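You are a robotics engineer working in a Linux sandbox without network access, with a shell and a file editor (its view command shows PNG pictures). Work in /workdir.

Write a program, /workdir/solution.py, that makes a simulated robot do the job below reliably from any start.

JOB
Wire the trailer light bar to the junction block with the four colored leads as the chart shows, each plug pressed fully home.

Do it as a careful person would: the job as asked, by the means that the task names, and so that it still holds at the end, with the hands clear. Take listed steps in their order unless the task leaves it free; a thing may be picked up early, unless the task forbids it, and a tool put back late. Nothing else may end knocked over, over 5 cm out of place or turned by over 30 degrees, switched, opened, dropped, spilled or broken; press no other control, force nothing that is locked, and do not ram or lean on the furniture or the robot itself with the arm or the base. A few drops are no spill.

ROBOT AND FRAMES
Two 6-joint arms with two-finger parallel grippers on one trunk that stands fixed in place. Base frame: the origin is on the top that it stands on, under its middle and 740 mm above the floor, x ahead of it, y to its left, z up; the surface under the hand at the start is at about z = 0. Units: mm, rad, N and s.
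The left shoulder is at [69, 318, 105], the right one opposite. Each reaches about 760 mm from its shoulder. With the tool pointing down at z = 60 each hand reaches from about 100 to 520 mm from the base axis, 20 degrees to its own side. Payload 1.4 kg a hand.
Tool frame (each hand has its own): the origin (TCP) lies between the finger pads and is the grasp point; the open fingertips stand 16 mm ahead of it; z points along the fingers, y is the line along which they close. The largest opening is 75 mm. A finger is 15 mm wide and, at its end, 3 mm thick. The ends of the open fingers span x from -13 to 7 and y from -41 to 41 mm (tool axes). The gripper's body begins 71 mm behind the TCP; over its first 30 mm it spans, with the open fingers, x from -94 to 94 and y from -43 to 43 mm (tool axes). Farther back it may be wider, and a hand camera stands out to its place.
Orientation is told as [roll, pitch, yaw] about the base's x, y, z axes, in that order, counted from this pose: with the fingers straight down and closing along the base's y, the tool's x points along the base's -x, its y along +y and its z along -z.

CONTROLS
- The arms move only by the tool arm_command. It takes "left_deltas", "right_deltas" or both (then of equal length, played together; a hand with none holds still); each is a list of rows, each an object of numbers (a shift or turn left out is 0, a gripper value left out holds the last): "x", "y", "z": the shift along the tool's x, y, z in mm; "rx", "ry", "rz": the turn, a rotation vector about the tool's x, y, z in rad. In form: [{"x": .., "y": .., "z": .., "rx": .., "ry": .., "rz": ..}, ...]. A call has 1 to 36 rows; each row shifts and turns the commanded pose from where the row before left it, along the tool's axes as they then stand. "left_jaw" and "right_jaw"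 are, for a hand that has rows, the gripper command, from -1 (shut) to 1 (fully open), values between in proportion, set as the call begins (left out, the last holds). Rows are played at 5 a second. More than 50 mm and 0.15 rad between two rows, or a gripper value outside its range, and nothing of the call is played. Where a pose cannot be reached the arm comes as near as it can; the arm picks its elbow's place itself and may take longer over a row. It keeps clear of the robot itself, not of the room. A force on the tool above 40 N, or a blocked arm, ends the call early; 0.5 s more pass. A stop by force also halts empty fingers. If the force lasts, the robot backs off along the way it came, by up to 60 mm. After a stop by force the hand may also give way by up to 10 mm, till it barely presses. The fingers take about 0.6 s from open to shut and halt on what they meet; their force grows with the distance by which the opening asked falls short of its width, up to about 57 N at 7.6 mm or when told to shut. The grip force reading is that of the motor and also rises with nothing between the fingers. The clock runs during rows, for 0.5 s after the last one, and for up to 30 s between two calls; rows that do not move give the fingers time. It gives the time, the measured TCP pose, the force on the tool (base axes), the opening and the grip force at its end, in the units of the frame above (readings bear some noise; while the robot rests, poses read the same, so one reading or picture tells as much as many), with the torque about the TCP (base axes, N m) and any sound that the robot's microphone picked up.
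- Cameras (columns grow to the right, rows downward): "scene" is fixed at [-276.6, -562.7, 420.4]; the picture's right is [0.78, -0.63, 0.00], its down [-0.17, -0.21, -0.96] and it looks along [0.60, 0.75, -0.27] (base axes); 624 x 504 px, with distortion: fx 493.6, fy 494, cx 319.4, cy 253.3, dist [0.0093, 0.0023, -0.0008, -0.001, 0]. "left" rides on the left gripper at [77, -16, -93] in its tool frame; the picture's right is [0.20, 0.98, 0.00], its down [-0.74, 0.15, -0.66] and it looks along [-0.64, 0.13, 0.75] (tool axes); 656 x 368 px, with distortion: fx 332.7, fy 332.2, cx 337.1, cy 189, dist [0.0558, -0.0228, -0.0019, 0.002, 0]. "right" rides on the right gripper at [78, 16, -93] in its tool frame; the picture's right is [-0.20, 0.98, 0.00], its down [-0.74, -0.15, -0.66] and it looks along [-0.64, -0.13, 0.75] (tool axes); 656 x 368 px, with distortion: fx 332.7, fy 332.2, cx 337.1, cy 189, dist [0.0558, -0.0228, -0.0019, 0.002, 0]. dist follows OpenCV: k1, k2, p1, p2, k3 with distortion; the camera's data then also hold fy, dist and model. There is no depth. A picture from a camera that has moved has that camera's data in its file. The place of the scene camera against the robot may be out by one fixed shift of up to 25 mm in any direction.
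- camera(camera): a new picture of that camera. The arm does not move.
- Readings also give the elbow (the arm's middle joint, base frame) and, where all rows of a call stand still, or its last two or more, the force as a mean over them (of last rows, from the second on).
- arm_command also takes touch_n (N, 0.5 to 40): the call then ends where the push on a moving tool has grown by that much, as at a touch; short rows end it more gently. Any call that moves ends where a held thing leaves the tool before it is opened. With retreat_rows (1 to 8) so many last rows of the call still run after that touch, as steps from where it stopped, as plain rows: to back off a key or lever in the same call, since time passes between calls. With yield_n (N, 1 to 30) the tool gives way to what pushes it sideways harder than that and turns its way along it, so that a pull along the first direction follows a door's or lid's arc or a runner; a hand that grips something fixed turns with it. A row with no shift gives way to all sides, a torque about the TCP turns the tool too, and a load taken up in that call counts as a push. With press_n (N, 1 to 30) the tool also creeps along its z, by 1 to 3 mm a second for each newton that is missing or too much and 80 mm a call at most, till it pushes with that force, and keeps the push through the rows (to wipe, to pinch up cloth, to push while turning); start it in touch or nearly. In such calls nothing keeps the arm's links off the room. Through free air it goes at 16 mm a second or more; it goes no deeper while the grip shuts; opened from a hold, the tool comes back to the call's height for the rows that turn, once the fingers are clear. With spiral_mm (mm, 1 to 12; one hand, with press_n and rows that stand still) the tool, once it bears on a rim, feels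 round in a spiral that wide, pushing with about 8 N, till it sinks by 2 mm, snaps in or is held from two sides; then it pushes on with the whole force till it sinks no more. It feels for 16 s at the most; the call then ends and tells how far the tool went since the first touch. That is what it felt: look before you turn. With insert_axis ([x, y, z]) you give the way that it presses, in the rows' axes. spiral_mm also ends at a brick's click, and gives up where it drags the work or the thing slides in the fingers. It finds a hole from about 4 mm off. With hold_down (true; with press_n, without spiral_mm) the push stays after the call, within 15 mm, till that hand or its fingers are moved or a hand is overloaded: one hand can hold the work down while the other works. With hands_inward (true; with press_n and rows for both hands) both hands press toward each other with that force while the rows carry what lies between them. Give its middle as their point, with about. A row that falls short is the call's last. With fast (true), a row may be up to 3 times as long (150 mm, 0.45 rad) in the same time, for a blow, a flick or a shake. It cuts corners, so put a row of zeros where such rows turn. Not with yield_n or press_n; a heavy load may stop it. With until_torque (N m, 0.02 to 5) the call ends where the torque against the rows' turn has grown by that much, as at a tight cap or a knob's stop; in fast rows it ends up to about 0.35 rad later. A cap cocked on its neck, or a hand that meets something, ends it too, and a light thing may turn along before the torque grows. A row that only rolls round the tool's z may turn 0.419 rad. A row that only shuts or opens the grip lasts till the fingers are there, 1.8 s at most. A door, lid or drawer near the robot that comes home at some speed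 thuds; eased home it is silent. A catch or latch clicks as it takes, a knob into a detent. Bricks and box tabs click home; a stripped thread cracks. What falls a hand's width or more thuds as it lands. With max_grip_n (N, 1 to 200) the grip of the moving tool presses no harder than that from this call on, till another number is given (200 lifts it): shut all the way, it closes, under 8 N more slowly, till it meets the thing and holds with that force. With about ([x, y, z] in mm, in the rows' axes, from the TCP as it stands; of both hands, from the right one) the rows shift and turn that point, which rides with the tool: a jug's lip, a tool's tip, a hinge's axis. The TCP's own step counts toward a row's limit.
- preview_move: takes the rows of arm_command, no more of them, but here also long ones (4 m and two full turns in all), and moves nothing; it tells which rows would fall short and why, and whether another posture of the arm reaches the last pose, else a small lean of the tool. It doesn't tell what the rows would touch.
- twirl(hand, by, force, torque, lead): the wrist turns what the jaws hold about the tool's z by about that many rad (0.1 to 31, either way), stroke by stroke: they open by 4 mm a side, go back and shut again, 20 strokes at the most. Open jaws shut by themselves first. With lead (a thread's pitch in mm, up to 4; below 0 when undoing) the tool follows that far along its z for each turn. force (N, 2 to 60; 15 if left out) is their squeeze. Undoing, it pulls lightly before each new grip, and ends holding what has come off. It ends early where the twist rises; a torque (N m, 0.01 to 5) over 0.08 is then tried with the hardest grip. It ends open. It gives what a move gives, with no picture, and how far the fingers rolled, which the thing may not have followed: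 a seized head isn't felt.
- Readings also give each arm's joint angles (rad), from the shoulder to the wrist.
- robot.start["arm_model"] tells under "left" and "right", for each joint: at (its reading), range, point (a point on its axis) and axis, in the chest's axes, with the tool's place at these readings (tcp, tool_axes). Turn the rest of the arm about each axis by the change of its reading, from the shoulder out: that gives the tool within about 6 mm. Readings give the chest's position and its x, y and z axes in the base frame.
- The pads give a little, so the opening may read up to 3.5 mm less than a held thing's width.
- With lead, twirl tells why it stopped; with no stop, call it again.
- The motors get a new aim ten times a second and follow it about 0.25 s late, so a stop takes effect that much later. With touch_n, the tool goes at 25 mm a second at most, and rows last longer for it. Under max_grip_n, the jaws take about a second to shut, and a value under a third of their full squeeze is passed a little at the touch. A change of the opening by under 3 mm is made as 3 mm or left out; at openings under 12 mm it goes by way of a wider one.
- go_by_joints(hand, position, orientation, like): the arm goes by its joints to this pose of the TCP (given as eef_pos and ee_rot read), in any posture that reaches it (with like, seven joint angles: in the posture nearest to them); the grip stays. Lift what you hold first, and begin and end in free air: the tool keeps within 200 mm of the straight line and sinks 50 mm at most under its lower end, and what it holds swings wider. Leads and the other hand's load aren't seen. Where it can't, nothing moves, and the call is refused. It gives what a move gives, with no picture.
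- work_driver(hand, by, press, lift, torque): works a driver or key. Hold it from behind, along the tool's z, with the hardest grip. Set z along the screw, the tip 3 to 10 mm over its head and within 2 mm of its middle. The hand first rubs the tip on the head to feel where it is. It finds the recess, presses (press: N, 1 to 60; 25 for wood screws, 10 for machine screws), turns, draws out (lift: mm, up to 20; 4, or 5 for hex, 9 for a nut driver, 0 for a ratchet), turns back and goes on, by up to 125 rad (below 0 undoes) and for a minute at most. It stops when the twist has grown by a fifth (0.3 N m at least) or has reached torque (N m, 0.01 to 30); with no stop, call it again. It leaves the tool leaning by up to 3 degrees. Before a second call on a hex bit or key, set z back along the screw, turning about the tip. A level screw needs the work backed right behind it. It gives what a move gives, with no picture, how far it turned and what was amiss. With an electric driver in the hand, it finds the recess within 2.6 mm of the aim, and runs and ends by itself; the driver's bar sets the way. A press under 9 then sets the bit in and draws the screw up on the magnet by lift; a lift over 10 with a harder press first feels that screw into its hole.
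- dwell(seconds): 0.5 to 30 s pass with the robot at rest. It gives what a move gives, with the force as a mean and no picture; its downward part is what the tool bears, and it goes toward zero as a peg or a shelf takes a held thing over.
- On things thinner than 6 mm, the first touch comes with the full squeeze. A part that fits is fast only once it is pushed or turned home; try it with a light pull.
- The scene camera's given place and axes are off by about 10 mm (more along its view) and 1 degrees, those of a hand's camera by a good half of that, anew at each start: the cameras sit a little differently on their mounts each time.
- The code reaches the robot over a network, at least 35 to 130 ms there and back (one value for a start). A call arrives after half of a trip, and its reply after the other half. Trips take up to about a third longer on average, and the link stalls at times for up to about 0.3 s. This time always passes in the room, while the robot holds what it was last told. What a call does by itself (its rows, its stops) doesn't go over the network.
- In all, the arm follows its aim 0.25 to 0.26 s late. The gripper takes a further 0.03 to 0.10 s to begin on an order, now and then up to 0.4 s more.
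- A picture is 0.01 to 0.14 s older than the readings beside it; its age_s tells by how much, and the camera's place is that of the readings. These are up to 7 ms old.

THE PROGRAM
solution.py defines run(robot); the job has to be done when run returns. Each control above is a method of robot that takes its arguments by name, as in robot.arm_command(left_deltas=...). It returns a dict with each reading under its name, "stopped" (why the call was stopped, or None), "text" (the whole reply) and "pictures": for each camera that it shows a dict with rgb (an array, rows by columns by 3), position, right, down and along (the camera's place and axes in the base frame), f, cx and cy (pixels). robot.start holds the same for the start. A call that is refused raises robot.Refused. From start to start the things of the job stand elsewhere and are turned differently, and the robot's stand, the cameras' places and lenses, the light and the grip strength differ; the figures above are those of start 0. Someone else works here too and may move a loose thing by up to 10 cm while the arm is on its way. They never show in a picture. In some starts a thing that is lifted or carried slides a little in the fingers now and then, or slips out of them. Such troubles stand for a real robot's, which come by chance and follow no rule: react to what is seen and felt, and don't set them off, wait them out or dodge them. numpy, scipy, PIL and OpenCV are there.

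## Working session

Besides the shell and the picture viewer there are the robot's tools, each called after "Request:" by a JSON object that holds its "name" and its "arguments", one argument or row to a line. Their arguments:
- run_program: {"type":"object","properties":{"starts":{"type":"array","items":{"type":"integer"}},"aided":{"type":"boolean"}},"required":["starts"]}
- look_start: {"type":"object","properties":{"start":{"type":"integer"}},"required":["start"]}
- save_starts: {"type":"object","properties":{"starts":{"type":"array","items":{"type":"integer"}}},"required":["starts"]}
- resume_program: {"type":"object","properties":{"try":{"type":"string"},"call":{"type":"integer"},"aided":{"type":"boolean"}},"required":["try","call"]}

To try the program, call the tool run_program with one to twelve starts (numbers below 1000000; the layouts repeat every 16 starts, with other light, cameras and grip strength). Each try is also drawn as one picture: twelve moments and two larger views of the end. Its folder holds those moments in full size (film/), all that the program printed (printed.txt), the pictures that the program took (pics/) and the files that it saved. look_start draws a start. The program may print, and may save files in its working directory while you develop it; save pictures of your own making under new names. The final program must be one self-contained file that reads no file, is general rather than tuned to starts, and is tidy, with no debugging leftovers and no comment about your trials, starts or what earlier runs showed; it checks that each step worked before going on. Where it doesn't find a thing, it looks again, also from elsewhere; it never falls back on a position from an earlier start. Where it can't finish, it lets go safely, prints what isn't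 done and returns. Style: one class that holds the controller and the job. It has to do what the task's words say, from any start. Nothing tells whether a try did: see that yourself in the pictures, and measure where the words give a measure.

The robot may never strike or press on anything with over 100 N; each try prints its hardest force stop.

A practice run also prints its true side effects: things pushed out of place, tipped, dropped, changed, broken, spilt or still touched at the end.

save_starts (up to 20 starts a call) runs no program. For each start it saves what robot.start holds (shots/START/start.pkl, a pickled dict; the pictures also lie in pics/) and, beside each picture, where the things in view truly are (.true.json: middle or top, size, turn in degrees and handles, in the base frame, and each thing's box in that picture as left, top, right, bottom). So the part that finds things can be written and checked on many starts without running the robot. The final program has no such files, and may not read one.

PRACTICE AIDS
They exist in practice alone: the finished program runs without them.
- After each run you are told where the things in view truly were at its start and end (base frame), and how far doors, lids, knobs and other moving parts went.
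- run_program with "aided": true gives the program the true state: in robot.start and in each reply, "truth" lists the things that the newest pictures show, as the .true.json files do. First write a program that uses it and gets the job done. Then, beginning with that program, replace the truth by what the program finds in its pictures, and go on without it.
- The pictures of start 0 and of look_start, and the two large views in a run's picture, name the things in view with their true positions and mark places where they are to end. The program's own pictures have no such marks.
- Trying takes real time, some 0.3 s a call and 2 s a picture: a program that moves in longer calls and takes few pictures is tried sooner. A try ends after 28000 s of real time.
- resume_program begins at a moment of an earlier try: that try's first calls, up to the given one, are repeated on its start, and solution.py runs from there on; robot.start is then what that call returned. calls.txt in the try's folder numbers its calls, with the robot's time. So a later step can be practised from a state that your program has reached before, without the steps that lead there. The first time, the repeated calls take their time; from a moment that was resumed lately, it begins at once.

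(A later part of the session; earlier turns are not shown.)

```bash
cd /workdir; ls; wc -l parts/*.py; cat build.sh; cat stub.py; cat parts/a_head.py parts/b_motion.py
```

```text
__pycache__
ba0.py
ba1.py
build.sh
chk.py
dev.py
exp.py
last.sh
lay.py
lib.py
mont.py
parts
pics
pv.py
runs
sc.py
sc2.py
seg.sh
shots
sm.py
sm.sh
sol.py
solution.py
start0
stub.py
t1.py
t10.py
t11.py
t2.py
t3.py
t4.py
t5.py
t6.py
t7.py
t8.py
t9.py
th.py
tmp
vis.py
vw.py
  180 parts/a_head.py
  288 parts/b_motion.py
  172 parts/c_vision.py
  208 parts/d_plugs.py
  402 parts/e_job.py
    3 parts/z_tail.py
 1253 total
cd /workdir; cat parts/[a-z]_*.py > sol.py
import sys; sys.path.insert(0,'/workdir')
from dev import *
def run(robot): main(robot)
"""Wires the trailer light bar to the junction block with the left arm.

Each plug is found with the hand camera, picked off the bench, stood upright in
the fingers against the end of the block, and pressed into its socket.
"""
import re

import cv2
import numpy as np
from scipy.ndimage import map_coordinates
from scipy.spatial.transform import Rotation

UP = np.array([0.0, 0.0, 1.0])
DOWN = np.diag([-1.0, 1.0, -1.0])

# The left arm: shoulder, link lengths, wrist point in the tool frame, joint ranges and stiffness.
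SHOULDER = np.array([60.0, 300.0, 105.0])
UPPER_ARM, FOREARM, WRIST_LINK, ELBOW_SET = 264.0, 252.3, 74.0, 0.2403
WRIST = np.array([-44.0, 0.0, -166.3])
LOWER = np.array([-2.583, -1.536, 0.035, -1.536, 0.035, -2.059])
UPPER = np.array([3.019, 2.059, 3.054, 1.536, 3.107, 2.059])
STIFFNESS = np.array([80.0, 80.0, 80.0, 10.0, 10.0, 10.0]) * 1000

# Spheres (x, y, z, radius) in the tool frame; those of a finger count y from its pad.
HAND = np.array([
    [83, -19, -104, 20], [44, -15, -117, 20], [-10, 25, -84, 22], [-10, -25, -84, 24],
    [-70, 25, -88, 25], [-70, -25, -88, 25], [-40, 0, -90, 30], [-44, 0, -135, 34]], float)
FINGER = np.array([
    [4, 1.5, 13, 2.5], [-5, 1.5, 13, 2.5], [3, 3, 2, 3.5], [-8, 3, 2, 3.5], [-19, 2, 2, 3],
    [1, 5, -12, 5], [-14, 4, -12, 5], [-32, 3, -12, 4], [-2, 8, -30, 8], [-25, 6, -30, 8],
    [-48, 4, -30, 6], [-7, 14, -54, 14], [-40, 10, -54, 13], [-70, 6, -54, 9]], float)
FINGER_SECTIONS = np.array([[[6, 0, 16], [6, 3, 16], [-6, 3, 16], [-6, 0, 16]],
                            [[7, 0, -8], [7, 8, -8], [-28, 4, -8], [-28, 0, -8]],
                            [[8, 0, -52], [8, 29, -52], [-80, 8, -52], [-80, 0, -52]],
                            [[8, 0, -70], [8, 29, -70], [-80, 8, -70], [-80, 0, -70]]], float)
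FINGERTIP = np.array([6.0, 1.65, 15.5])

# The fixture, in its own frame: origin between block sockets 2 and 3, x toward the bar.
SOCKET_Z, RING_RADIUS = 40.0, 9.5
SOCKETS = {"1": (0, 69), "2": (0, 23), "3": (0, -23), "4": (0, -69),
           "LEFT": (158, 150), "TAIL": (158, 50), "GROUND": (158, -50), "RIGHT": (158, -150)}
# Boxes (x from, x to, y from, y to, top): block, its tabs and feed cable, bar, socket boxes, lamps, feet, chart.
BLOCK_END = 93.0
SOLIDS = np.array([
    [-44, 18, -BLOCK_END, BLOCK_END, 40], [-25, -2, -113, 113, 7], [18, 52, -9, 9, 30],
    [90, 190, -365, 365, 26], [143, 173, -165, -135, 40], [143, 173, -65, -35, 40],
    [143, 173, 35, 65, 40], [143, 173, 135, 165, 40], [98, 185, 192, 362, 52], [98, 185, -362, -192, 52],
    [76, 90, 260, 292, 9], [76, 90, -292, -260, 9],
    [205, 450, -320, 320, 50], [230, 450, -320, 320, 140], [270, 450, -320, 320, 280]], float)
LEAD_LENGTH, FLAT = 470.0, 14.1
CHART = {"white": ("1", "GROUND"), "brown": ("2", "TAIL"),
         "yellow": ("3", "LEFT"), "green": ("4", "RIGHT")}

ORDER = (("yellow", "LEFT"), ("yellow", "3"), ("brown", "2"), ("brown", "TAIL"),
         ("green", "RIGHT"), ("green", "4"), ("white", "GROUND"), ("white", "1"))
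SEARCH_SPOTS = ((-80, 170), (30, 190), (-80, -170), (30, -190), (55, 0), (-100, 0), (-20, 330), (-20, -330),
                (-180, 250), (-150, -300), (-100, 450), (0, -450))

OPEN, TRANSIT, SNAG_FORCE = 25.0, 165.0, 11.0
PIVOT_TILT, TOUCH_GIVE = 0.17, 0.4
# Points of the tool: where it takes a plug, and the front corner of the fingertips.
PINCH, NAIL = np.array([0.0, 0.0, 11.0]), np.array([6.0, 0.0, 16.0])
UPRIGHT = np.array([1.2, 0.0, 35.5, 0.42])

# A plug, in its own frame (origin in the middle of the body, z toward the pin), as convex parts.
PIN_TIP, PIN_RADIUS, SHOULDER_Z = 24.0, 2.5, 14.0
BALL = PIN_TIP - PIN_RADIUS
ROUND = np.array([[np.cos(a), np.sin(a)] for a in np.arange(12) * np.pi / 6])
SQUARE = np.array([[a * x, b * y] for x, y in ((7, 5.7), (5.7, 7)) for a in (-1, 1) for b in (-1, 1)])
PLUG = [np.array([[x, y, z] for outline, z in part for x, y in outline]) for part in (
    ((SQUARE, SHOULDER_Z), (SQUARE, -14)), ((4.4 * ROUND, -14), (2.6 * ROUND, -24)),
    ((2.2 * ROUND, -24), (2.2 * ROUND, -34)), ((2.5 * ROUND, SHOULDER_Z), (2.5 * ROUND, PIN_TIP - 0.7)))]


def turn(vector):
    return Rotation.from_rotvec(vector).as_matrix()


def turn_between(a, b):
    """The rotation vector, in the axes of a, that takes a to b."""
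    return Rotation.from_matrix(np.swapaxes(a, -1, -2) @ b).as_rotvec()


def unit(v):
    return v / np.linalg.norm(v, axis=-1, keepdims=True)


def heading(angle):
    return np.stack([np.cos(angle), np.sin(angle), np.zeros_like(angle)], -1)


def wrap(angle):
    return np.angle(np.exp(1j * angle))


def grid(*values):
    return [g.ravel() for g in np.meshgrid(*values)]


def hand_frame(azimuth, tilt, lean=0.0):
    """Tool axes with the camera side toward azimuth and the fingers tilted toward it."""
    angles = np.stack(np.broadcast_arrays(azimuth + np.pi, lean, tilt), -1)
    return Rotation.from_euler("ZXY", angles).as_matrix() @ DOWN


def linkage(q):
    """Tool position and axes, then shoulder, elbow and wrist, for joint angles (..., 6)."""
    q = np.asarray(q, float)
    out = heading(-q[..., 0])
    side = np.cross(UP, out)

    def link(angle):
        return np.sin(angle)[..., None] * out + np.cos(angle)[..., None] * UP

    shoulder = SHOULDER + 20 * out
    elbow = shoulder + UPPER_ARM * link(q[..., 1])
    wrist = elbow + FOREARM * link(q[..., 1] + q[..., 2] - ELBOW_SET)
    last = link(q[..., 1:4].sum(-1))
    hinge = np.cross(side, last)
    z = last * np.sin(q[..., 4:5]) - side * np.cos(q[..., 4:5])
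    x = hinge * np.cos(q[..., 5:6]) - np.cross(z, hinge) * np.sin(q[..., 5:6])
    axes = np.stack([x, np.cross(z, x), z], -1)
    return wrist + WRIST_LINK * last - axes @ WRIST, axes, shoulder, elbow, wrist


def forward(q):
    return linkage(q)[:2]


def inverse(position, axes):
    """Joint angles for tool poses; NaN where out of reach."""
    w = position + axes @ WRIST - SHOULDER
    azimuth = np.arctan2(w[..., 1], w[..., 0])
    out = heading(azimuth)
    side = np.cross(UP, out)
    x, z = axes[..., 0], axes[..., 2]
    pitch = np.arctan2((z * out).sum(-1), z[..., 2]) % (2 * np.pi)
    last = np.sin(pitch)[..., None] * out + np.cos(pitch)[..., None] * UP
    hinge = np.cross(side, last)
    yaw = np.pi / 2 + np.arcsin(np.clip((z * side).sum(-1), -1, 1))
    roll = -np.arctan2((x * np.cross(z, hinge)).sum(-1), (x * hinge).sum(-1))
    w = w - WRIST_LINK * last - 20 * out
    reach, height = (w * out).sum(-1), w[..., 2]
    cosine = (reach ** 2 + height ** 2 - UPPER_ARM ** 2 - FOREARM ** 2) / (2 * UPPER_ARM * FOREARM)
    bend = np.arccos(np.where(abs(cosine) <= 1, cosine, np.nan))
    lift = np.arctan2(reach, height) - np.arctan2(FOREARM * np.sin(bend), UPPER_ARM + FOREARM * cosine)
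    bend = bend + ELBOW_SET
    return np.stack([-azimuth, lift, bend, pitch - lift - bend, yaw, roll], -1)


def box_distance(points, low, high):
    d = np.maximum(low - points, points - high)
    return np.linalg.norm(np.maximum(d, 0), axis=-1) + np.minimum(d.max(-1), 0)


def segment_distance(points, a, b):
    d = b - a
    t = np.clip(((points - a) * d).sum(-1) / (d * d).sum(-1), 0, 1)
    return np.linalg.norm(points - a - t[..., None] * d, axis=-1)


def sample(image, pixels):
    return map_coordinates(image, [pixels[..., 1], pixels[..., 0]], order=1, mode="nearest")


def ramp(value, zero, one):
    return np.clip((value - zero) / (one - zero), 0, 1)


def hull_distance(corners, pixels):
    """Signed distance of pixels from the convex hull of corners, negative inside."""
    hull = corners[cv2.convexHull(corners.astype(np.float32), returnPoints=False)[:, 0]]
    normals = unit(np.roll(hull, -1, 0) - hull + 1e-9)[:, ::-1] * [1, -1]
    return (pixels @ normals.T - (normals * hull).sum(1)).max(-1)


class Trouble(Exception):
    """A step did not work out."""


class Wiring:
    """The controller of the left arm and the job."""

    def __init__(self, robot):
        self.robot = robot
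        self.state = robot.start
        self.command = self.reading()
        self.band = np.full(6, 0.009)
        self.lead = np.zeros(6)
        self.doubt = 0.5
        self.adrift = False
        self.heard = ""
        self.offset = np.zeros(6)
        picture = robot.start["pictures"]["left"]
        position, axes = forward(self.command)
        view = np.array([picture["right"], picture["down"], picture["along"]]).T
        self.nominal_mount = (axes.T @ (picture["position"] - position),
                              Rotation.from_matrix(axes.T @ view).as_matrix())
        self.mount = self.nominal_mount
        self.lens = np.array([[picture["f"], 0, picture["cx"]], [0, picture["fy"], picture["cy"]], [0, 0, 1]])
        self.distortion = np.array(picture["dist"], float)
        self.size = picture["rgb"].shape[1::-1]
        self.fixture = None
        self.sightings, self.tips = [], []
        self.bench = None
        self.seated = {}
        self.hold = None
        self.loose = {colour: [] for colour in CHART}
        self.phantoms = []
        self.random = np.random.default_rng(0)

    # ---------------------------------------------------------------- motion

    def reading(self):
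        axes = Rotation.from_euler("xyz", self.state["left_ee_rot"]).as_matrix() @ DOWN
        joints = np.delete(np.array(self.state["left_joint angles"], float), 2)
        return (joints + inverse(np.array(self.state["left_eef_pos"], float), axes)) / 2

    def joints(self):
        return self.reading() + self.offset

    def pose(self):
        return forward(self.joints())

    def opening(self):
        return float(self.state["left_opening"])

    def force(self):
        return np.linalg.norm(self.state["left_ft_force"])

    def play(self, commands, jaw=None, force=None, pause=0):
        """Sends joint commands as rows; tells whether all of them were played."""
        while True:
            position, axes = forward(np.vstack([self.command, commands]))
            shifts = np.einsum("nji,nj->ni", axes[:-1], np.diff(position, axis=0))
            turns = turn_between(axes[:-1], axes[1:])
            long = np.flatnonzero((np.linalg.norm(shifts, axis=1) > 48) | (np.linalg.norm(turns, axis=1) > 0.145))
            if not len(long):
                break
            before = np.vstack([self.command, commands])[long]
            commands = np.insert(commands, long, (before + commands[long]) / 2, axis=0)
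        commands = np.vstack([commands] + [commands[-1]] * pause)
        rows = np.vstack([np.hstack([shifts, turns]), np.zeros((pause, 6))])
        extra = {} if jaw is None else {"left_jaw": jaw / 37.5 - 1}
        if force is not None:
            extra["max_grip_n"] = force
        for first in range(0, len(rows), 36):
            deltas = [dict(zip(("x", "y", "z", "rx", "ry", "rz"), row.tolist())) for row in rows[first:first + 36]]
            self.state = self.robot.arm_command(left_deltas=deltas, **extra)
            played = np.vstack([self.command, commands[first:first + 36]])
            self.command = played[-1]
            self.heard += "".join(re.findall(r"heard.*", self.state["text"]))
            short = re.search(r"out of reach.*?row (\d+)", self.state["text"])
            if short or self.state["stopped"]:
                pressing = short and not self.state["stopped"] and self.force() > 8
                self.command = played[int(short[1]) - 1] if pressing else self.reading()
                self.lead, self.adrift = np.zeros(6), True
                return False
        return True

    def anchor(self):
        """Makes the robot's commanded pose known again after a call was cut short."""
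        here = self.reading()
        try:
            self.state = self.robot.go_by_joints(
                hand="left", position=list(self.state["left_eef_pos"]), orientation=list(self.state["left_ee_rot"]),
                like=list(self.state["left_joint angles"]))
        except self.robot.Refused:
            return
        self.command, self.lead, self.doubt, self.adrift = here, np.zeros(6), 0.3, False

    def follow(self, path, free=True, **options):
        """Moves through joint poses, leading each joint by what its friction holds back."""
        path = np.atleast_2d(path) - self.offset
        last, side, commands = self.reading(), np.zeros(6), []
        start = last
        for q in path:
            moves = abs(q - last) > 0.0012
            side = np.where(moves, np.sign(q - last), side)
            last = np.where(moves, q, last)
            commands.append(q + np.where(side != 0, side * self.band, self.lead))
        done = self.play(np.array(commands), **options)
        if done:
            lag = self.command - self.reading()
            if free and self.force() < 6:
                steady = (path[-1] - np.vstack([start, path])[max(0, len(path) - 3)]) * side > 0.012
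                surprise = np.where(steady, lag - side * self.band, 0)
                self.command = self.command - self.doubt * surprise
                self.band = np.clip(self.band + 0.15 * (1 - self.doubt) * surprise * side, 0.003, 0.03)
                self.doubt = max(0.7 * self.doubt, 0.1)
            self.lead = np.clip(self.command - self.reading(), -self.band, self.band)
        return done

    def line(self, position, axes=None, point=np.zeros(3), step=20.0):
        """The joint path on which a point of the tool goes straight to position."""
        start, start_axes = self.pose()
        start = start + start_axes @ point
        swing = np.zeros(3) if axes is None else turn_between(start_axes, axes)
        count = int(max(np.linalg.norm(position - start), 200 * np.linalg.norm(swing)) / step) + 1
        t = np.arange(1, count + 1)[:, None] / count
        frames = start_axes @ turn(t * swing)
        path = inverse(start + t * (position - start) - frames @ point, frames)
        if not (self.joint_margin(path) > 0).all():
            raise Trouble("a straight move is out of reach")
        return path

    def unload(self):
        """Takes the push off the tool without moving it."""
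        count = int(abs(self.command - self.reading()).max() / 0.05) + 1
        self.play(np.linspace(self.command, self.reading(), count + 1)[1:])
        self.lead = np.zeros(6)

    def deflection(self, q, point, force):
        """How far the joints' aim must lie beyond q for a point of the tool to push with force."""
        position, axes = forward(q[..., None, :] + 1e-5 * np.eye(7, 6, -1))
        places = position + axes @ point
        return (places[..., 1:, :] - places[..., :1, :]) @ force / 1e-5 / STIFFNESS

    def push(self, place, axes, point, force, rows):
        """Pushes a point of the tool down on place with that force."""
        goal = inverse(place - axes @ point, axes)
        aim = goal - self.offset + force * self.deflection(goal, point, -UP)
        return self.play(np.linspace(self.command, aim, rows + 1)[1:])

    def where(self, point):
        position, axes = self.pose()
        return position + axes @ point

    def grip(self, jaw, force=None, pause=3):
        return self.play(self.command[None], jaw=jaw, force=force, pause=pause)

    # -------------------------------------------------------------- planning

    def joint_margin(self, q):
        q = q - self.offset
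        return np.nan_to_num(np.minimum(q - LOWER, UPPER - q).min(-1), nan=-1.0)

    def to_fixture(self, points):
        return (points - self.fixture[0]) @ self.fixture[1]

    def from_fixture(self, points):
        return np.asarray(points, float) @ self.fixture[1].T + self.fixture[0]

    def socket(self, name):
        return self.from_fixture([*SOCKETS[name], SOCKET_Z])

    @staticmethod
    def spheres(position, axes, opening):
        finger = FINGER + [0, opening / 2, 0, 0]
        balls = np.vstack([HAND, finger, finger * [1, -1, 1, 1]])
        return position[..., None, :] + balls[:, :3] @ np.swapaxes(axes, -1, -2), balls[:, 3]

    def body_clearance(self, q, opening):
        """How far the hand stays from the robot itself, as the robot reckons it."""
        position, axes, shoulder, elbow, wrist = linkage(q - self.offset)
        centres, radii = self.spheres(position, axes, opening)
        radii = np.maximum(radii, 8)
        foot = SHOULDER * [1, 1, 0]
        gaps = [segment_distance(centres, shoulder[..., None, :], elbow[..., None, :]) - 30,
                segment_distance(centres, foot, shoulder[..., None, :] + 6 * UP) - 44,
                box_distance(centres, foot - [34, 103, 0], foot + [34, 103, 58]),
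                np.linalg.norm(centres[..., :2], axis=-1) - 55]
        mast = np.linalg.norm(wrist[..., :2], axis=-1) - 70
        return np.minimum((np.min(gaps, 0) - radii).min(-1), mast)

    def room_gaps(self, q, opening):
        """How far each sphere stays from the fixture, the chart, seated plugs and, fingertips apart, the bench."""
        centres, radii = self.spheres(*forward(q), opening)
        gap = np.where(radii > 3.5, centres[..., 2], 99)
        if self.fixture is not None:
            local = self.to_fixture(centres)
            plugs = [(u - 8, u + 8, v - 8, v + 8, SOCKET_Z + 42) for u, v in map(SOCKETS.get, self.seated)]
            for u0, u1, v0, v1, top in [*SOLIDS, *plugs]:
                gap = np.minimum(gap, box_distance(local, np.array([u0, v0, -50]), np.array([u1, v1, top])))
        return gap - radii

    def room_clearance(self, q, opening):
        return self.room_gaps(q, opening).min(-1)

    def feasible(self, q, opening, room=5.0, body=5.0, margin=0.04):
        good = self.joint_margin(q) > margin
        good[good] = self.body_clearance(q[good], opening) > body
        good[good] = self.room_clearance(q[good], opening) > room
        return good

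    @staticmethod
    def polar(q):
        """A pose as swing, reach, height, pitch, wrist yaw and roll."""
        position = forward(q)[0]
        return np.array([q[0], (position - SHOULDER) @ heading(-q[0]), position[2], q[1:4].sum(), q[4], q[5]])

    def unpolar(self, poses):
        """Joint angles for polar poses; the fingers lean outward where the wrist would pass its stop."""
        pitch = poses[:, 3].copy()
        out = heading(-poses[:, 0])
        for _ in range(12):
            q = np.column_stack([poses[:, 0], np.zeros((len(poses), 2)), pitch, poses[:, 4:]])
            position, axes = forward(q)
            position = position + (poses[:, 1] - ((position - SHOULDER) * out).sum(1))[:, None] * out
            position[:, 2] = poses[:, 2]
            q = inverse(position, axes)
            pitch -= np.nan_to_num(np.maximum(q[:, 3] - self.offset[3] - UPPER[3] + 0.035, 0)) * 0.7
        return q

    def route(self, goal, height, opening, pace=1.0):
        """A clear joint path to goal: up to height, across, and down."""
        a, b = self.polar(self.joints()), self.polar(goal)
        best = (-np.inf, None)
        for reach in (0, 170, 210, 250, 290):
            lifted = [np.maximum(p, [-9, 0, height, -9, -9, -9]) for p in (a, b)]
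            outward = [np.maximum(p, [-9, reach, 0, -9, -9, -9]) for p in lifted]
            stops = [a, lifted[0], outward[0], outward[1], lifted[1], b]
            poses = []
            for p, n in zip(stops, stops[1:]):
                length = np.linalg.norm((n - p) * [max(p[1], n[1], 250), 1, 1, 200, 250, 250])
                count = int(np.ceil(length / (30 * pace)))
                poses += [p + (n - p) * (i + 1) / count for i in range(count)]
            path = self.unpolar(np.array(poses or [b]))
            path[-1] = goal
            if (self.joint_margin(path) > 0.01).all():
                gap = min(self.body_clearance(path, opening).min(), self.room_clearance(path, opening).min() + 4)
                if gap > best[0] + 2:
                    best = (gap, path)
                if gap > 8:
                    break
        if best[0] < -6:
            raise Trouble("no clear way for the arm")
        return best[1]

    def travel(self, goal, height=TRANSIT, jaw=None):
        """Goes to goal; with a plug in hand it goes in stages, and back again if a lead pulls."""
        if self.adrift:
            self.anchor()
        opening = self.opening() if jaw is None else max(jaw, self.opening())
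        start, path = self.joints(), self.route(goal, height, opening, 1.2 if self.hold is None else 0.9)
        stages = 1 if self.hold is None else (len(path) + 4) // 5
        for stage in np.array_split(np.arange(len(path)), stages):
            done = self.follow(path[stage], jaw=jaw)
            if self.hold is not None and not self.holding():
                raise Trouble("the plug slipped out on the way")
            if self.force() > SNAG_FORCE:
                self.follow(np.vstack([start, path[:stage[-1]]])[::-1], free=False)
                raise Trouble("a lead caught on the way")
            if not done:
                raise Trouble("the arm was stopped on its way")

    def vantage(self, target, distance, azimuth=None, tilt=0.6, height=130.0, opening=75.0):
        """Joint angles from which the camera sees target, ahead of the fingers, from about that distance."""
        azimuths, tilts, leans, distances = grid(
            np.radians(np.arange(0, 360, 10)), np.radians(np.arange(-20, 41, 10)), np.radians(np.arange(-30, 31, 10)),
            distance * np.array([1, 1.15, 1.3, 1.5]))
        axes = hand_frame(azimuths, tilts, leans)
        sight = self.mount[1] @ unit(np.array([0, -0.22, 1]))
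        position = target - distances[:, None] * (axes @ sight) - axes @ self.mount[0]
        q = inverse(position, axes)
        cost = 1.5 * abs(tilts - tilt) + 1.5 * abs(leans) + 2 * np.log(distances / distance)
        if azimuth is None:
            cost = cost + 0.3 * np.linalg.norm(q - self.joints(), axis=1)
        else:
            cost = cost + abs(wrap(azimuths - azimuth))
        order = np.argsort(cost)
        order = order[position[order, 2] > height]
        order = order[self.joint_margin(q[order]) > 0.05][:600]
        order = order[self.feasible(q[order], opening, room=20, body=12)]
        if not len(order):
            raise Trouble("no place to look from")
        return q[order[0]]
```

```bash
cd /workdir; cat parts/c_vision.py parts/d_plugs.py
```

```text
    # ---------------------------------------------------------------- camera

    def look(self):
        picture = self.robot.camera(camera="left")["pictures"]["left"]
        return {"rgb": picture["rgb"].astype(np.float32), "q": self.reading(), "opening": self.opening()}

    def camera(self, view):
        position, axes = forward(view["q"] + self.offset)
        return position + axes @ self.mount[0], axes @ self.mount[1]

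    def project(self, points, camera):
        p = (points - camera[0]) @ camera[1]
        depth = np.maximum(p[..., 2], 1.0)
        x, y = np.clip(p[..., 0] / depth, -1.6, 1.6), np.clip(p[..., 1] / depth, -1.6, 1.6)
        k1, k2, p1, p2 = self.distortion[:4]
        r = np.minimum(x * x + y * y, 2.0)
        gain = 1 + r * (k1 + r * k2)
        bent = np.stack([x * gain + 2 * p1 * x * y + p2 * (r + 2 * x * x),
                         y * gain + 2 * p2 * x * y + p1 * (r + 2 * y * y)], -1)
        return bent * np.diag(self.lens)[:2] + self.lens[:2, 2]

    def rays(self, pixels):
        flat = cv2.undistortPoints(np.array(pixels, float).reshape(-1, 1, 2), self.lens, self.distortion)[:, 0]
        return np.column_stack([flat, np.ones(len(flat))])

    @staticmethod
    def cast(rays, camera, height):
        """Where rays of the camera meet the level plane at height."""
        d = np.einsum("...ij,...j->...i", camera[1], rays)
        return camera[0] + d * ((height - camera[0][..., 2:]) / d[..., 2:])

    def in_picture(self, pixels, border=2):
        return ((pixels > border) & (pixels < np.array(self.size) - 1 - border)).all(-1)

    def top_view(self, image, camera, height, low, high):
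        """The picture laid on a level plane at 1 mm a pixel, rows along x, and where it is valid."""
        x, y = np.mgrid[low[0]:high[0], low[1]:high[1]]
        points = np.stack([x, y, np.full(x.shape, height)], -1)
        pixels = self.project(points, camera).astype(np.float32)
        valid = self.in_picture(pixels) & (unit(points - camera[0])[..., 2] < -0.33)
        return cv2.remap(image, pixels, None, cv2.INTER_LINEAR, borderMode=cv2.BORDER_REPLICATE), valid

    # ----------------------------------------------------------- calibration

    @staticmethod
    def yellowness(rgb):
        return np.maximum(np.minimum(rgb[..., 0], 1.15 * rgb[..., 1]) - rgb[..., 2], 0)

    def trace_ring(self, yellow, camera, centre, least=0.7):
        """The middle of a socket's yellow ring and the rays to its rim, or None."""
        spokes = heading(np.arange(32) * np.pi / 16)
        radii = RING_RADIUS + np.arange(-3, 3.01, 0.2)
        for _ in range(3):
            pixels = self.project(centre + spokes[:, None] * radii[:, None], camera)
            profile = sample(yellow, pixels)
            drop = np.maximum(profile[:, :-2] - profile[:, 2:], 0) ** 3
            reach = (drop * radii[1:-1]).sum(1) / (drop.sum(1) + 1e-6)
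            inner, outer = profile[:, :5].mean(1), profile[:, -5:].mean(1)
            clear = self.in_picture(pixels).all(1) & (inner - outer > 12) & (outer < 0.5 * inner)
            design = np.column_stack([spokes[:, :2], np.ones(32)])
            for limit in (1.2, 0.7, 0.45):
                if clear.mean() < least:
                    return None
                weights = design[clear].T @ design[clear] + np.diag([0, 0, 4])
                fit = np.linalg.solve(weights, design[clear].T @ (reach[clear] - RING_RADIUS))
                clear &= abs(design @ fit + RING_RADIUS - reach) < limit
            rim = centre + spokes[clear] * reach[clear, None]
            centre = centre + [fit[0], fit[1], 0]
        if clear.mean() < least or abs(fit[2]) > 1.3:
            return None
        return centre, unit((rim - camera[0]) @ camera[1])

    def find_rings(self, view):
        camera, yellow = self.camera(view), self.yellowness(view["rgb"])
        low = np.array([100, -100])
        top, valid = self.top_view(yellow, camera, SOCKET_Z, low, (560, 650))
        radius = np.hypot(*np.mgrid[-13:14, -13:14])
        template = np.clip(np.minimum(radius - 4.0, RING_RADIUS - radius) + 0.5, 0, 1).astype(np.float32)
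        score = cv2.matchTemplate(top, template, cv2.TM_CCOEFF_NORMED) * valid[13:-13, 13:-13]
        peaks = np.argwhere((score > 0.6) & (score == cv2.dilate(score, np.ones((15, 15)))))
        rings = [self.trace_ring(yellow, camera, np.array([*(low + 13 + p), SOCKET_Z])) for p in peaks[:60]]
        return [ring for ring in rings if ring is not None]

    def name_rings(self, rings):
        """Tells which socket each ring is; finds the fixture from their pattern if it is still unknown."""
        names = list(SOCKETS)
        pattern = np.array([complex(*SOCKETS[name]) for name in names])
        seen = np.array([complex(*centre[:2]) for centre, _ in rings])
        if self.fixture is None:
            guesses = [(seen[i] - pattern[k] * spin, spin)
                       for i in range(len(seen)) for j in range(i) for k in range(8) for m in range(8) if k != m
                       for spin in [(seen[i] - seen[j]) / (pattern[k] - pattern[m])]
                       if abs(abs(spin) - 1) < 0.12 and spin.real > 0.5]
        else:
            origin, spin = complex(*self.fixture[0][:2]), complex(*self.fixture[1][:2, 0])
            guesses = [(s - p * spin, spin) for s in seen for p in pattern if abs(s - p * spin - origin) < 20]
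        best = (0, {}, None)
        for origin, spin in guesses:
            gaps = abs(seen[:, None] - origin - pattern * spin)
            score = np.maximum(1 - (gaps.min(0) / 9) ** 2, 0).sum()
            if score > best[0]:
                found = {names[k]: rings[gaps[:, k].argmin()][1] for k in np.flatnonzero(gaps.min(0) < 9)}
                best = (score, found, (np.array([origin.real, origin.imag, 0]), turn(np.angle(spin) * UP)))
        if self.fixture is None:
            if len(best[1]) < 5:
                return {}
            self.fixture = best[2]
        return best[1]

    def adjust(self):
        """Fits the joints' zeros, the camera's mount and the fixture's place to all sightings."""
        count = len(self.sightings)
        rims = [(i, SOCKETS[name], rays) for i, (_, rings) in enumerate(self.sightings) for name, rays in rings.items()]
        index = np.concatenate([[i] * len(rays) for i, _, rays in rims])
        places = np.concatenate([[(*place, SOCKET_Z)] * len(rays) for _, place, rays in rims])
        rays = np.concatenate([rays for _, _, rays in rims])
        angles = np.array([q for q, _ in self.sightings])

        def unpack(x):
            return ((self.nominal_mount[0] + x[6:9], self.nominal_mount[1] @ turn(x[9:12])),
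                    (x[12:15], turn(x[15] * UP)))

        def errors(x):
            mount, fixture = unpack(x)
            position, axes = forward(angles + x[:6] + x[17:].reshape(-1, 6))
            camera = (position + axes @ mount[0])[index], (axes @ mount[1])[index]
            centres = places @ fixture[1].T + fixture[0]
            miss = np.linalg.norm(self.cast(rays, camera, centres[:, 2:]) - centres, axis=1) - RING_RADIUS - x[16]
            tips = [(unit((tip - mount[0]) @ mount[1]) - ray) / 0.002 for tip, ray in self.tips]
            return np.concatenate([miss * 500 / np.linalg.norm(centres - camera[0], axis=1), *tips])

        spread = np.r_[0.003, 0.008, 0.008, 0.05, 0.02, 0.05, [5] * 3, [0.008] * 3, 1e3, 1e3, 4, 1, 0.2, [0.003] * (6 * count)]
        x = np.r_[self.offset, self.mount[0] - self.nominal_mount[0], turn_between(self.nominal_mount[1], self.mount[1]),
                  self.fixture[0], turn_between(np.eye(3), self.fixture[1])[2], 0, np.zeros(6 * count)]
        for step in range(7):
            e = errors(x)
            jacobian = np.zeros((len(e), len(x)))
            for k in range(17):
                jacobian[:, k] = (errors(x + 1e-6 * (np.arange(len(x)) == k)) - e) / 1e-6
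            for i in range(count):
                rows = np.flatnonzero(index == i)
                jacobian[rows, 17 + 6 * i:23 + 6 * i] = jacobian[rows, :6]
            weighted = jacobian.T / (1 + (e / (2 + 30 * 0.3 ** step)) ** 2)
            x -= np.linalg.solve(weighted @ jacobian + np.diag(spread ** -2), weighted @ e + x / spread ** 2)
        self.offset = x[:6]
        self.mount, self.fixture = unpack(x)

    def learn(self, view):
        rings = self.name_rings(self.find_rings(view))
        if len(rings) >= 2:
            self.sightings.append((view["q"], rings))
            self.adjust()
        return rings

    def find_fingertips(self, views):
        """Sights the fingertips: they are what stays dark in all of the views."""
        red = np.mean([view["rgb"][..., 0] for view in views], 0)
        half = np.mean([view["opening"] for view in views]) / 2
        tips = []
        for side in (-1, 1):
            tip = FINGERTIP * [1, side, 1] + [0, side * half - 0.5, 0]
            steps = np.arange(-12, 12, 0.25)
            pixels = self.project(tip, self.mount) + np.stack(np.meshgrid(steps, steps), -1)
            patch = sample(red, pixels)
            dark, light = np.percentile(patch[-16:], 15), np.median(patch[:32, 24:72])
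            labels = cv2.connectedComponents((patch < 0.55 * dark + 0.45 * light).astype(np.uint8))[1]
            rows, columns = np.nonzero(labels == labels[-1, patch[-1].argmin()])
            end = columns[rows < rows.min() + 8]
            if light > 1.3 * dark and rows.min() > 8 and np.ptp(end) < 45:
                tips.append((tip, unit(self.rays(pixels[rows.min(), int(round(end.mean()))])[0])))
        return tips

    # ---------------------------------------------------------- seeing plugs

    def learn_bench(self, views):
        """The bench's colour, against which the leads' colours are judged."""
        points = self.from_fixture([[u, v, 0] for u in range(-140, -60, 8) for v in range(-280, 280, 8)])
        colours = []
        for view in views:
            pixels = self.project(points, self.camera(view))
            u, v = pixels[self.in_picture(pixels)].astype(int).T
            colours.append(view["rgb"][v, u][self.finger_mask(view)[v, u] == 0])
        self.bench = np.median(np.log(np.vstack(colours) + 1), 0)

    def likeness(self, view, colour):
        """How much each pixel looks like a lead of that colour, from 0 to 1."""
        logs = np.log(cv2.GaussianBlur(view["rgb"], (0, 0), 0.8) + 1) - self.bench
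        red, warm, light = logs[..., 0] - logs[..., 1], logs[..., 1] - logs[..., 2], logs[..., 1]
        if colour == "green":
            like = ramp(red + 0.3 * np.maximum(warm - 0.3, 0), -0.22, -0.45) * ramp(warm - red, 0.15, 0.35)
        elif colour == "yellow":
            like = ramp(warm - 0.7 * red, 0.12, 0.4) * ramp(red, -0.45, -0.32) * ramp(red, 0.25, 0.12)
        elif colour == "brown":
            like = ramp(red - 0.35 * warm + 0.05 * light, 0.04, 0.11) * ramp(red, 0.55, 0.4) * ramp(warm, 0.35, 0.2)
        else:
            like = (ramp(red + warm, -0.1, -0.26) * ramp(red, -0.4, -0.3) * ramp(warm, 0.1, 0)
                    * ramp(light, -0.35, 0.05))
        return like.astype(np.float32)

    def finger_mask(self, view, margin=2):
        mask = np.zeros(self.size[::-1], np.uint8)
        for side in (-1, 1):
            sections = (FINGER_SECTIONS + [0, view["opening"] / 2, 0]) * [1, side, 1]
            for pair in zip(sections, sections[1:]):
                corners = self.project(np.vstack(pair), self.mount)
                cv2.fillConvexPoly(mask, cv2.convexHull(np.round(corners).astype(np.int32)), 1)
        mask[-30:, self.size[0] // 4:] = 1
        return cv2.dilate(mask, np.ones((2 * margin + 1,) * 2))

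    def solid_mask(self, view, boxes):
        """The pixels that boxes of the fixture's frame cover."""
        mask, camera = np.zeros(self.size[::-1], np.uint8), self.camera(view)
        for u0, u1, v0, v1, top in boxes:
            cuts = np.linspace(v0, v1, int((v1 - v0) / 60) + 2)
            for ends in zip(cuts, cuts[1:]):
                corners = self.from_fixture([[u, v, z] for u in (u0, u1) for v in ends for z in (9, top)])
                if (unit(corners - camera[0]) @ camera[1][:, 2]).min() > 0.25:
                    pixels = np.round(self.project(corners, camera)).astype(np.int32)
                    cv2.fillConvexPoly(mask, cv2.convexHull(pixels), 1)
        return mask

    def clear_of_arm(self, view, point):
        """Tells whether the camera sees point past the robot's own upper arm."""
        shoulder, elbow = linkage(view["q"])[2:4]
        ray = np.linspace(self.camera(view)[0], point, 40)
        return segment_distance(ray, shoulder - 30 * UP, elbow).min() > 42

    def surface(self, points):
        """The height of the bench or the fixture under points."""
        local = self.to_fixture(points)
        u, v = local[..., 0], local[..., 1]
        height = np.zeros(u.shape)
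        for u0, u1, v0, v1, top in SOLIDS:
            height = np.maximum(height, top * ((u > u0) & (u < u1) & (v > v0) & (v < v1)))
        return height + self.fixture[0][2]

    def fit_plug(self, like, hidden, camera, pose_of, spread, widths=(2.0, 0.8)):
        """Fits a plug's outline to a likeness picture; pose_of turns the unknowns into its pose.

        Gives the unknowns and the overlap of outline and picture, from 0 to 1.
        """
        def outline(x, pixels):
            centre, axes = pose_of(x)
            return [hull_distance(self.project(centre + part @ axes.T, camera), pixels) for part in PLUG]

        def errors(x):
            drawn = ramp(np.min(outline(x[:-1], pixels)[:3], 0) - x[-1], width * scale, -width * scale)
            return drawn - seen

        spread = np.append(spread, 0.35)
        x = np.zeros(len(spread))
        for width in widths:
            centre, axes = pose_of(x[:-1])
            scale = self.lens[0, 0] / max((centre - camera[0]) @ camera[1][:, 2], 60)
            corners = self.project(centre + np.vstack(PLUG) @ axes.T, camera)
            low = np.maximum(corners.min(0) - 6 * scale, 0).astype(int)
            high = np.minimum(corners.max(0) + 6 * scale, self.size).astype(int)
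            stride = max(1, int(width * scale / 1.5))
            pixels = np.mgrid[low[0]:max(high[0], low[0]):stride, low[1]:max(high[1], low[1]):stride].reshape(2, -1).T
            parts = outline(x[:-1], pixels)
            near = (np.min(parts[:3], 0) < (3 + width) * scale) & (parts[3] > 0.5 * scale)
            pixels = pixels[near & (hidden[pixels[:, 1], pixels[:, 0]] == 0)]
            if len(pixels) * stride ** 2 < 250 * scale ** 2:
                return x[:-1], 0.0
            seen = like[pixels[:, 1], pixels[:, 0]]
            for _ in range(5):
                e = errors(x)
                jacobian = np.stack([(errors(x + 0.01 * step) - e) / 0.01 for step in np.diag(spread)], 1)
                gain = 2.0 * stride ** 2
                step = np.linalg.solve(gain * jacobian.T @ jacobian + np.eye(len(x)), gain * jacobian.T @ e + x / spread)
                x = np.clip(x - spread * np.clip(step, -0.7, 0.7), -2.5 * spread, 2.5 * spread)
        drawn = errors(x) + seen
        return x[:-1], np.minimum(drawn, seen).sum() / (np.maximum(drawn, seen).sum() + 1e-6)

    @staticmethod
    def lying(direction, pitch=0.0):
        """The axes of a plug that lies with its pin toward direction."""
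        return hand_frame(direction, np.pi / 2 - pitch)

    def find_plugs(self, view, colour, near=None, raised=False):
        """The plugs of a colour that lie on the bench, or on the fixture, as (overlap, middle, pin's direction)."""
        camera, like = self.camera(view), self.likeness(view, colour)
        seated = [(u - 10, u + 10, v - 10, v + 10, SOCKET_Z + 40) for u, v in map(SOCKETS.get, self.seated)]
        hidden = self.finger_mask(view) | self.solid_mask(view, seated + list(SOLIDS[-3:]))
        if not raised:
            hidden |= self.solid_mask(view, SOLIDS[SOLIDS[:, 4] > 20] + [-1, 1, -1, 1, 1])
        x, y = np.mgrid[-60:470:2, -250:780:2] if near is None else np.mgrid[-40:41:2, -40:41:2] + near[:2, None, None]
        points = np.stack([x, y, np.zeros(x.shape)], -1)
        points[..., 2] = self.surface(points) + 7
        pixels = self.project(points, camera)
        valid = self.in_picture(pixels) & (unit(points - camera[0])[..., 2] < -0.55) & (np.hypot(x, y) > 60)
        valid &= (points[..., 2] > self.fixture[0][2] + 25) == raised
        top = sample(cv2.GaussianBlur(like * (1 - hidden), (0, 0), 1), pixels) * valid
        core = cv2.GaussianBlur(top, (0, 0), 2.0)
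        score = core - cv2.GaussianBlur(top, (0, 0), 8.0)
        peaks = np.argwhere((core > 0.55) & (score > 0.25) & (score == cv2.dilate(score, np.ones((9, 9)))))

        def attempt(middle, direction):
            fit, overlap = self.fit_plug(like, hidden, camera, lambda x: (middle + x[:3], self.lying(direction + x[3], x[4])),
                                         [8, 8, 0.5, 0.4, 0.03], (3.0, 1.8, 0.8))
            return overlap, middle + fit[:3], direction + fit[3]

        found = []
        for i, j in sorted(peaks, key=lambda p: -score[tuple(p)])[:8]:
            start = points[i, j]
            offsets = points[..., :2] - start[:2]
            weight = top * np.exp(-(offsets ** 2).sum(-1) / 500)
            axis = np.angle((weight * (offsets @ [1, 1j]) ** 2).sum()) / 2
            best = max((attempt(start, axis + swing) for swing in (0, np.pi)), key=lambda t: t[0])
            if 0.4 < best[0] < 0.8:
                best = max([best] + [attempt(start, axis + swing) for swing in (0.9, 2.2, -0.9, -2.2)], key=lambda t: t[0])
            if best[0] > 0.5:
                best = max(best, attempt(best[1], best[2] + np.pi), key=lambda t: t[0])
            found.append(best)
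        plugs = []
        for plug in sorted(found, key=lambda t: -t[0]):
            shown = self.project(plug[1] + np.outer([-12, 0, 12], heading(plug[2])), camera)
            whole = self.in_picture(shown).all() and not sample(hidden, shown).any() and self.clear_of_arm(view, plug[1])
            if whole and plug[0] > 0.66 and all(np.linalg.norm(plug[1] - other[1]) > 12 for other in plugs):
                plugs.append(plug)
        return plugs

    @staticmethod
    def outline(ball, axes, eye):
        """Points on the edges of plugs, given by the middle of the pin's round end, and the edges' normals."""
        ball, (front, side, axis) = ball[:, None], np.moveaxis(axes[:, None], -1, 0)
        sight = unit(ball - eye)
        across = unit(np.cross(side, sight))
        upper = 7 * front * np.sign((sight * axis).sum(-1, keepdims=True))
        far = np.sign((sight * side).sum(-1, keepdims=True))
        nose, rear = ball - (BALL - SHOULDER_Z) * axis, ball - (BALL + SHOULDER_Z) * axis
        arc = np.linspace(-1.35, 1.35, 7)[:, None]
        outward = np.cos(arc) * across + np.sin(arc) * side
        edges = [(ball + PIN_RADIUS * outward, outward),
                 (nose + upper + np.c_[[-5, -4, -3, 3, 4, 5]] * side, across),
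                 (rear - upper + np.c_[[-5.5, -5, 5, 5.5]] * side, across),
                 (rear + upper + np.c_[[-4.5, -2, 2, 4.5]] * side, across)]
        for sign in (-1, 1):
            edges.append((rear - np.c_[[5.5, 7.5, 9.3]] * axis + sign * np.c_[[3.4, 3.05, 2.7]] * side, side))
            edges.append((nose - np.c_[[1.5, 3.5, 5.5]] * axis + sign * (7 * side + 5 * far * front), side))
        return (np.concatenate([points for points, _ in edges], 1),
                np.concatenate([np.broadcast_to(normals, points.shape) for points, normals in edges], 1))

    def match_edges(self, view, camera, pose_of, guess, spread):
        """Fits a plug's edges to a picture; gives the unknowns and the edges' strength, from 0 to 1."""
        image = np.log(cv2.GaussianBlur(view["rgb"], (0, 0), 0.7) + 12)

        def strength(x):
            points, normals = self.outline(*pose_of(x), camera[0])
            reach = np.linalg.norm(points - camera[0], axis=-1, keepdims=True) / 300 * normals
            inner, outer = (cv2.remap(image, self.project(points + step, camera).astype(np.float32), None,
                                      cv2.INTER_LINEAR, borderMode=cv2.BORDER_REPLICATE) for step in (-reach, reach))
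            contrast = np.linalg.norm(inner - outer, axis=-1)
            return (contrast / (contrast + 0.3)).mean(1)

        x = guess + 1.3 * np.multiply(spread, self.random.normal(size=(12000, len(guess))))
        for shrink in (0.3, 0.12, 0.05, 0):
            merit = 130 * strength(x) - (((x - guess) / spread) ** 2).sum(1)
            x = np.repeat(x[np.argsort(-merit)[:40]], 60, 0)
            x += shrink * np.multiply(spread, self.random.normal(size=x.shape))
        return x[0], strength(x[:1])[0]

    def confirm(self, view, middle, direction, spread=3.0):
        """A lying plug's middle and direction from its edges, and their strength."""
        def pose_of(x):
            return np.c_[x[:, :2], np.full(len(x), middle[2])] + BALL * heading(x[:, 2]), self.lying(x[:, 2])

        fit, strength = self.match_edges(view, self.camera(view), pose_of, np.r_[middle[:2], direction], [spread, spread, 0.08])
        return np.r_[fit[:2], middle[2]], fit[2], strength

    @staticmethod
    def held(hold):
        """The pin's round end and the plug's axes in the tool frame.

        A hold is x, y and z of that end, and the plug's angle from the fingers toward the camera.
        """
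        return hold[..., :3], turn(hold[..., 3:] * [0, 1, 0])

    def see_hold(self, view, guess, spread):
        return self.match_edges(view, self.mount, self.held, guess, spread)
```

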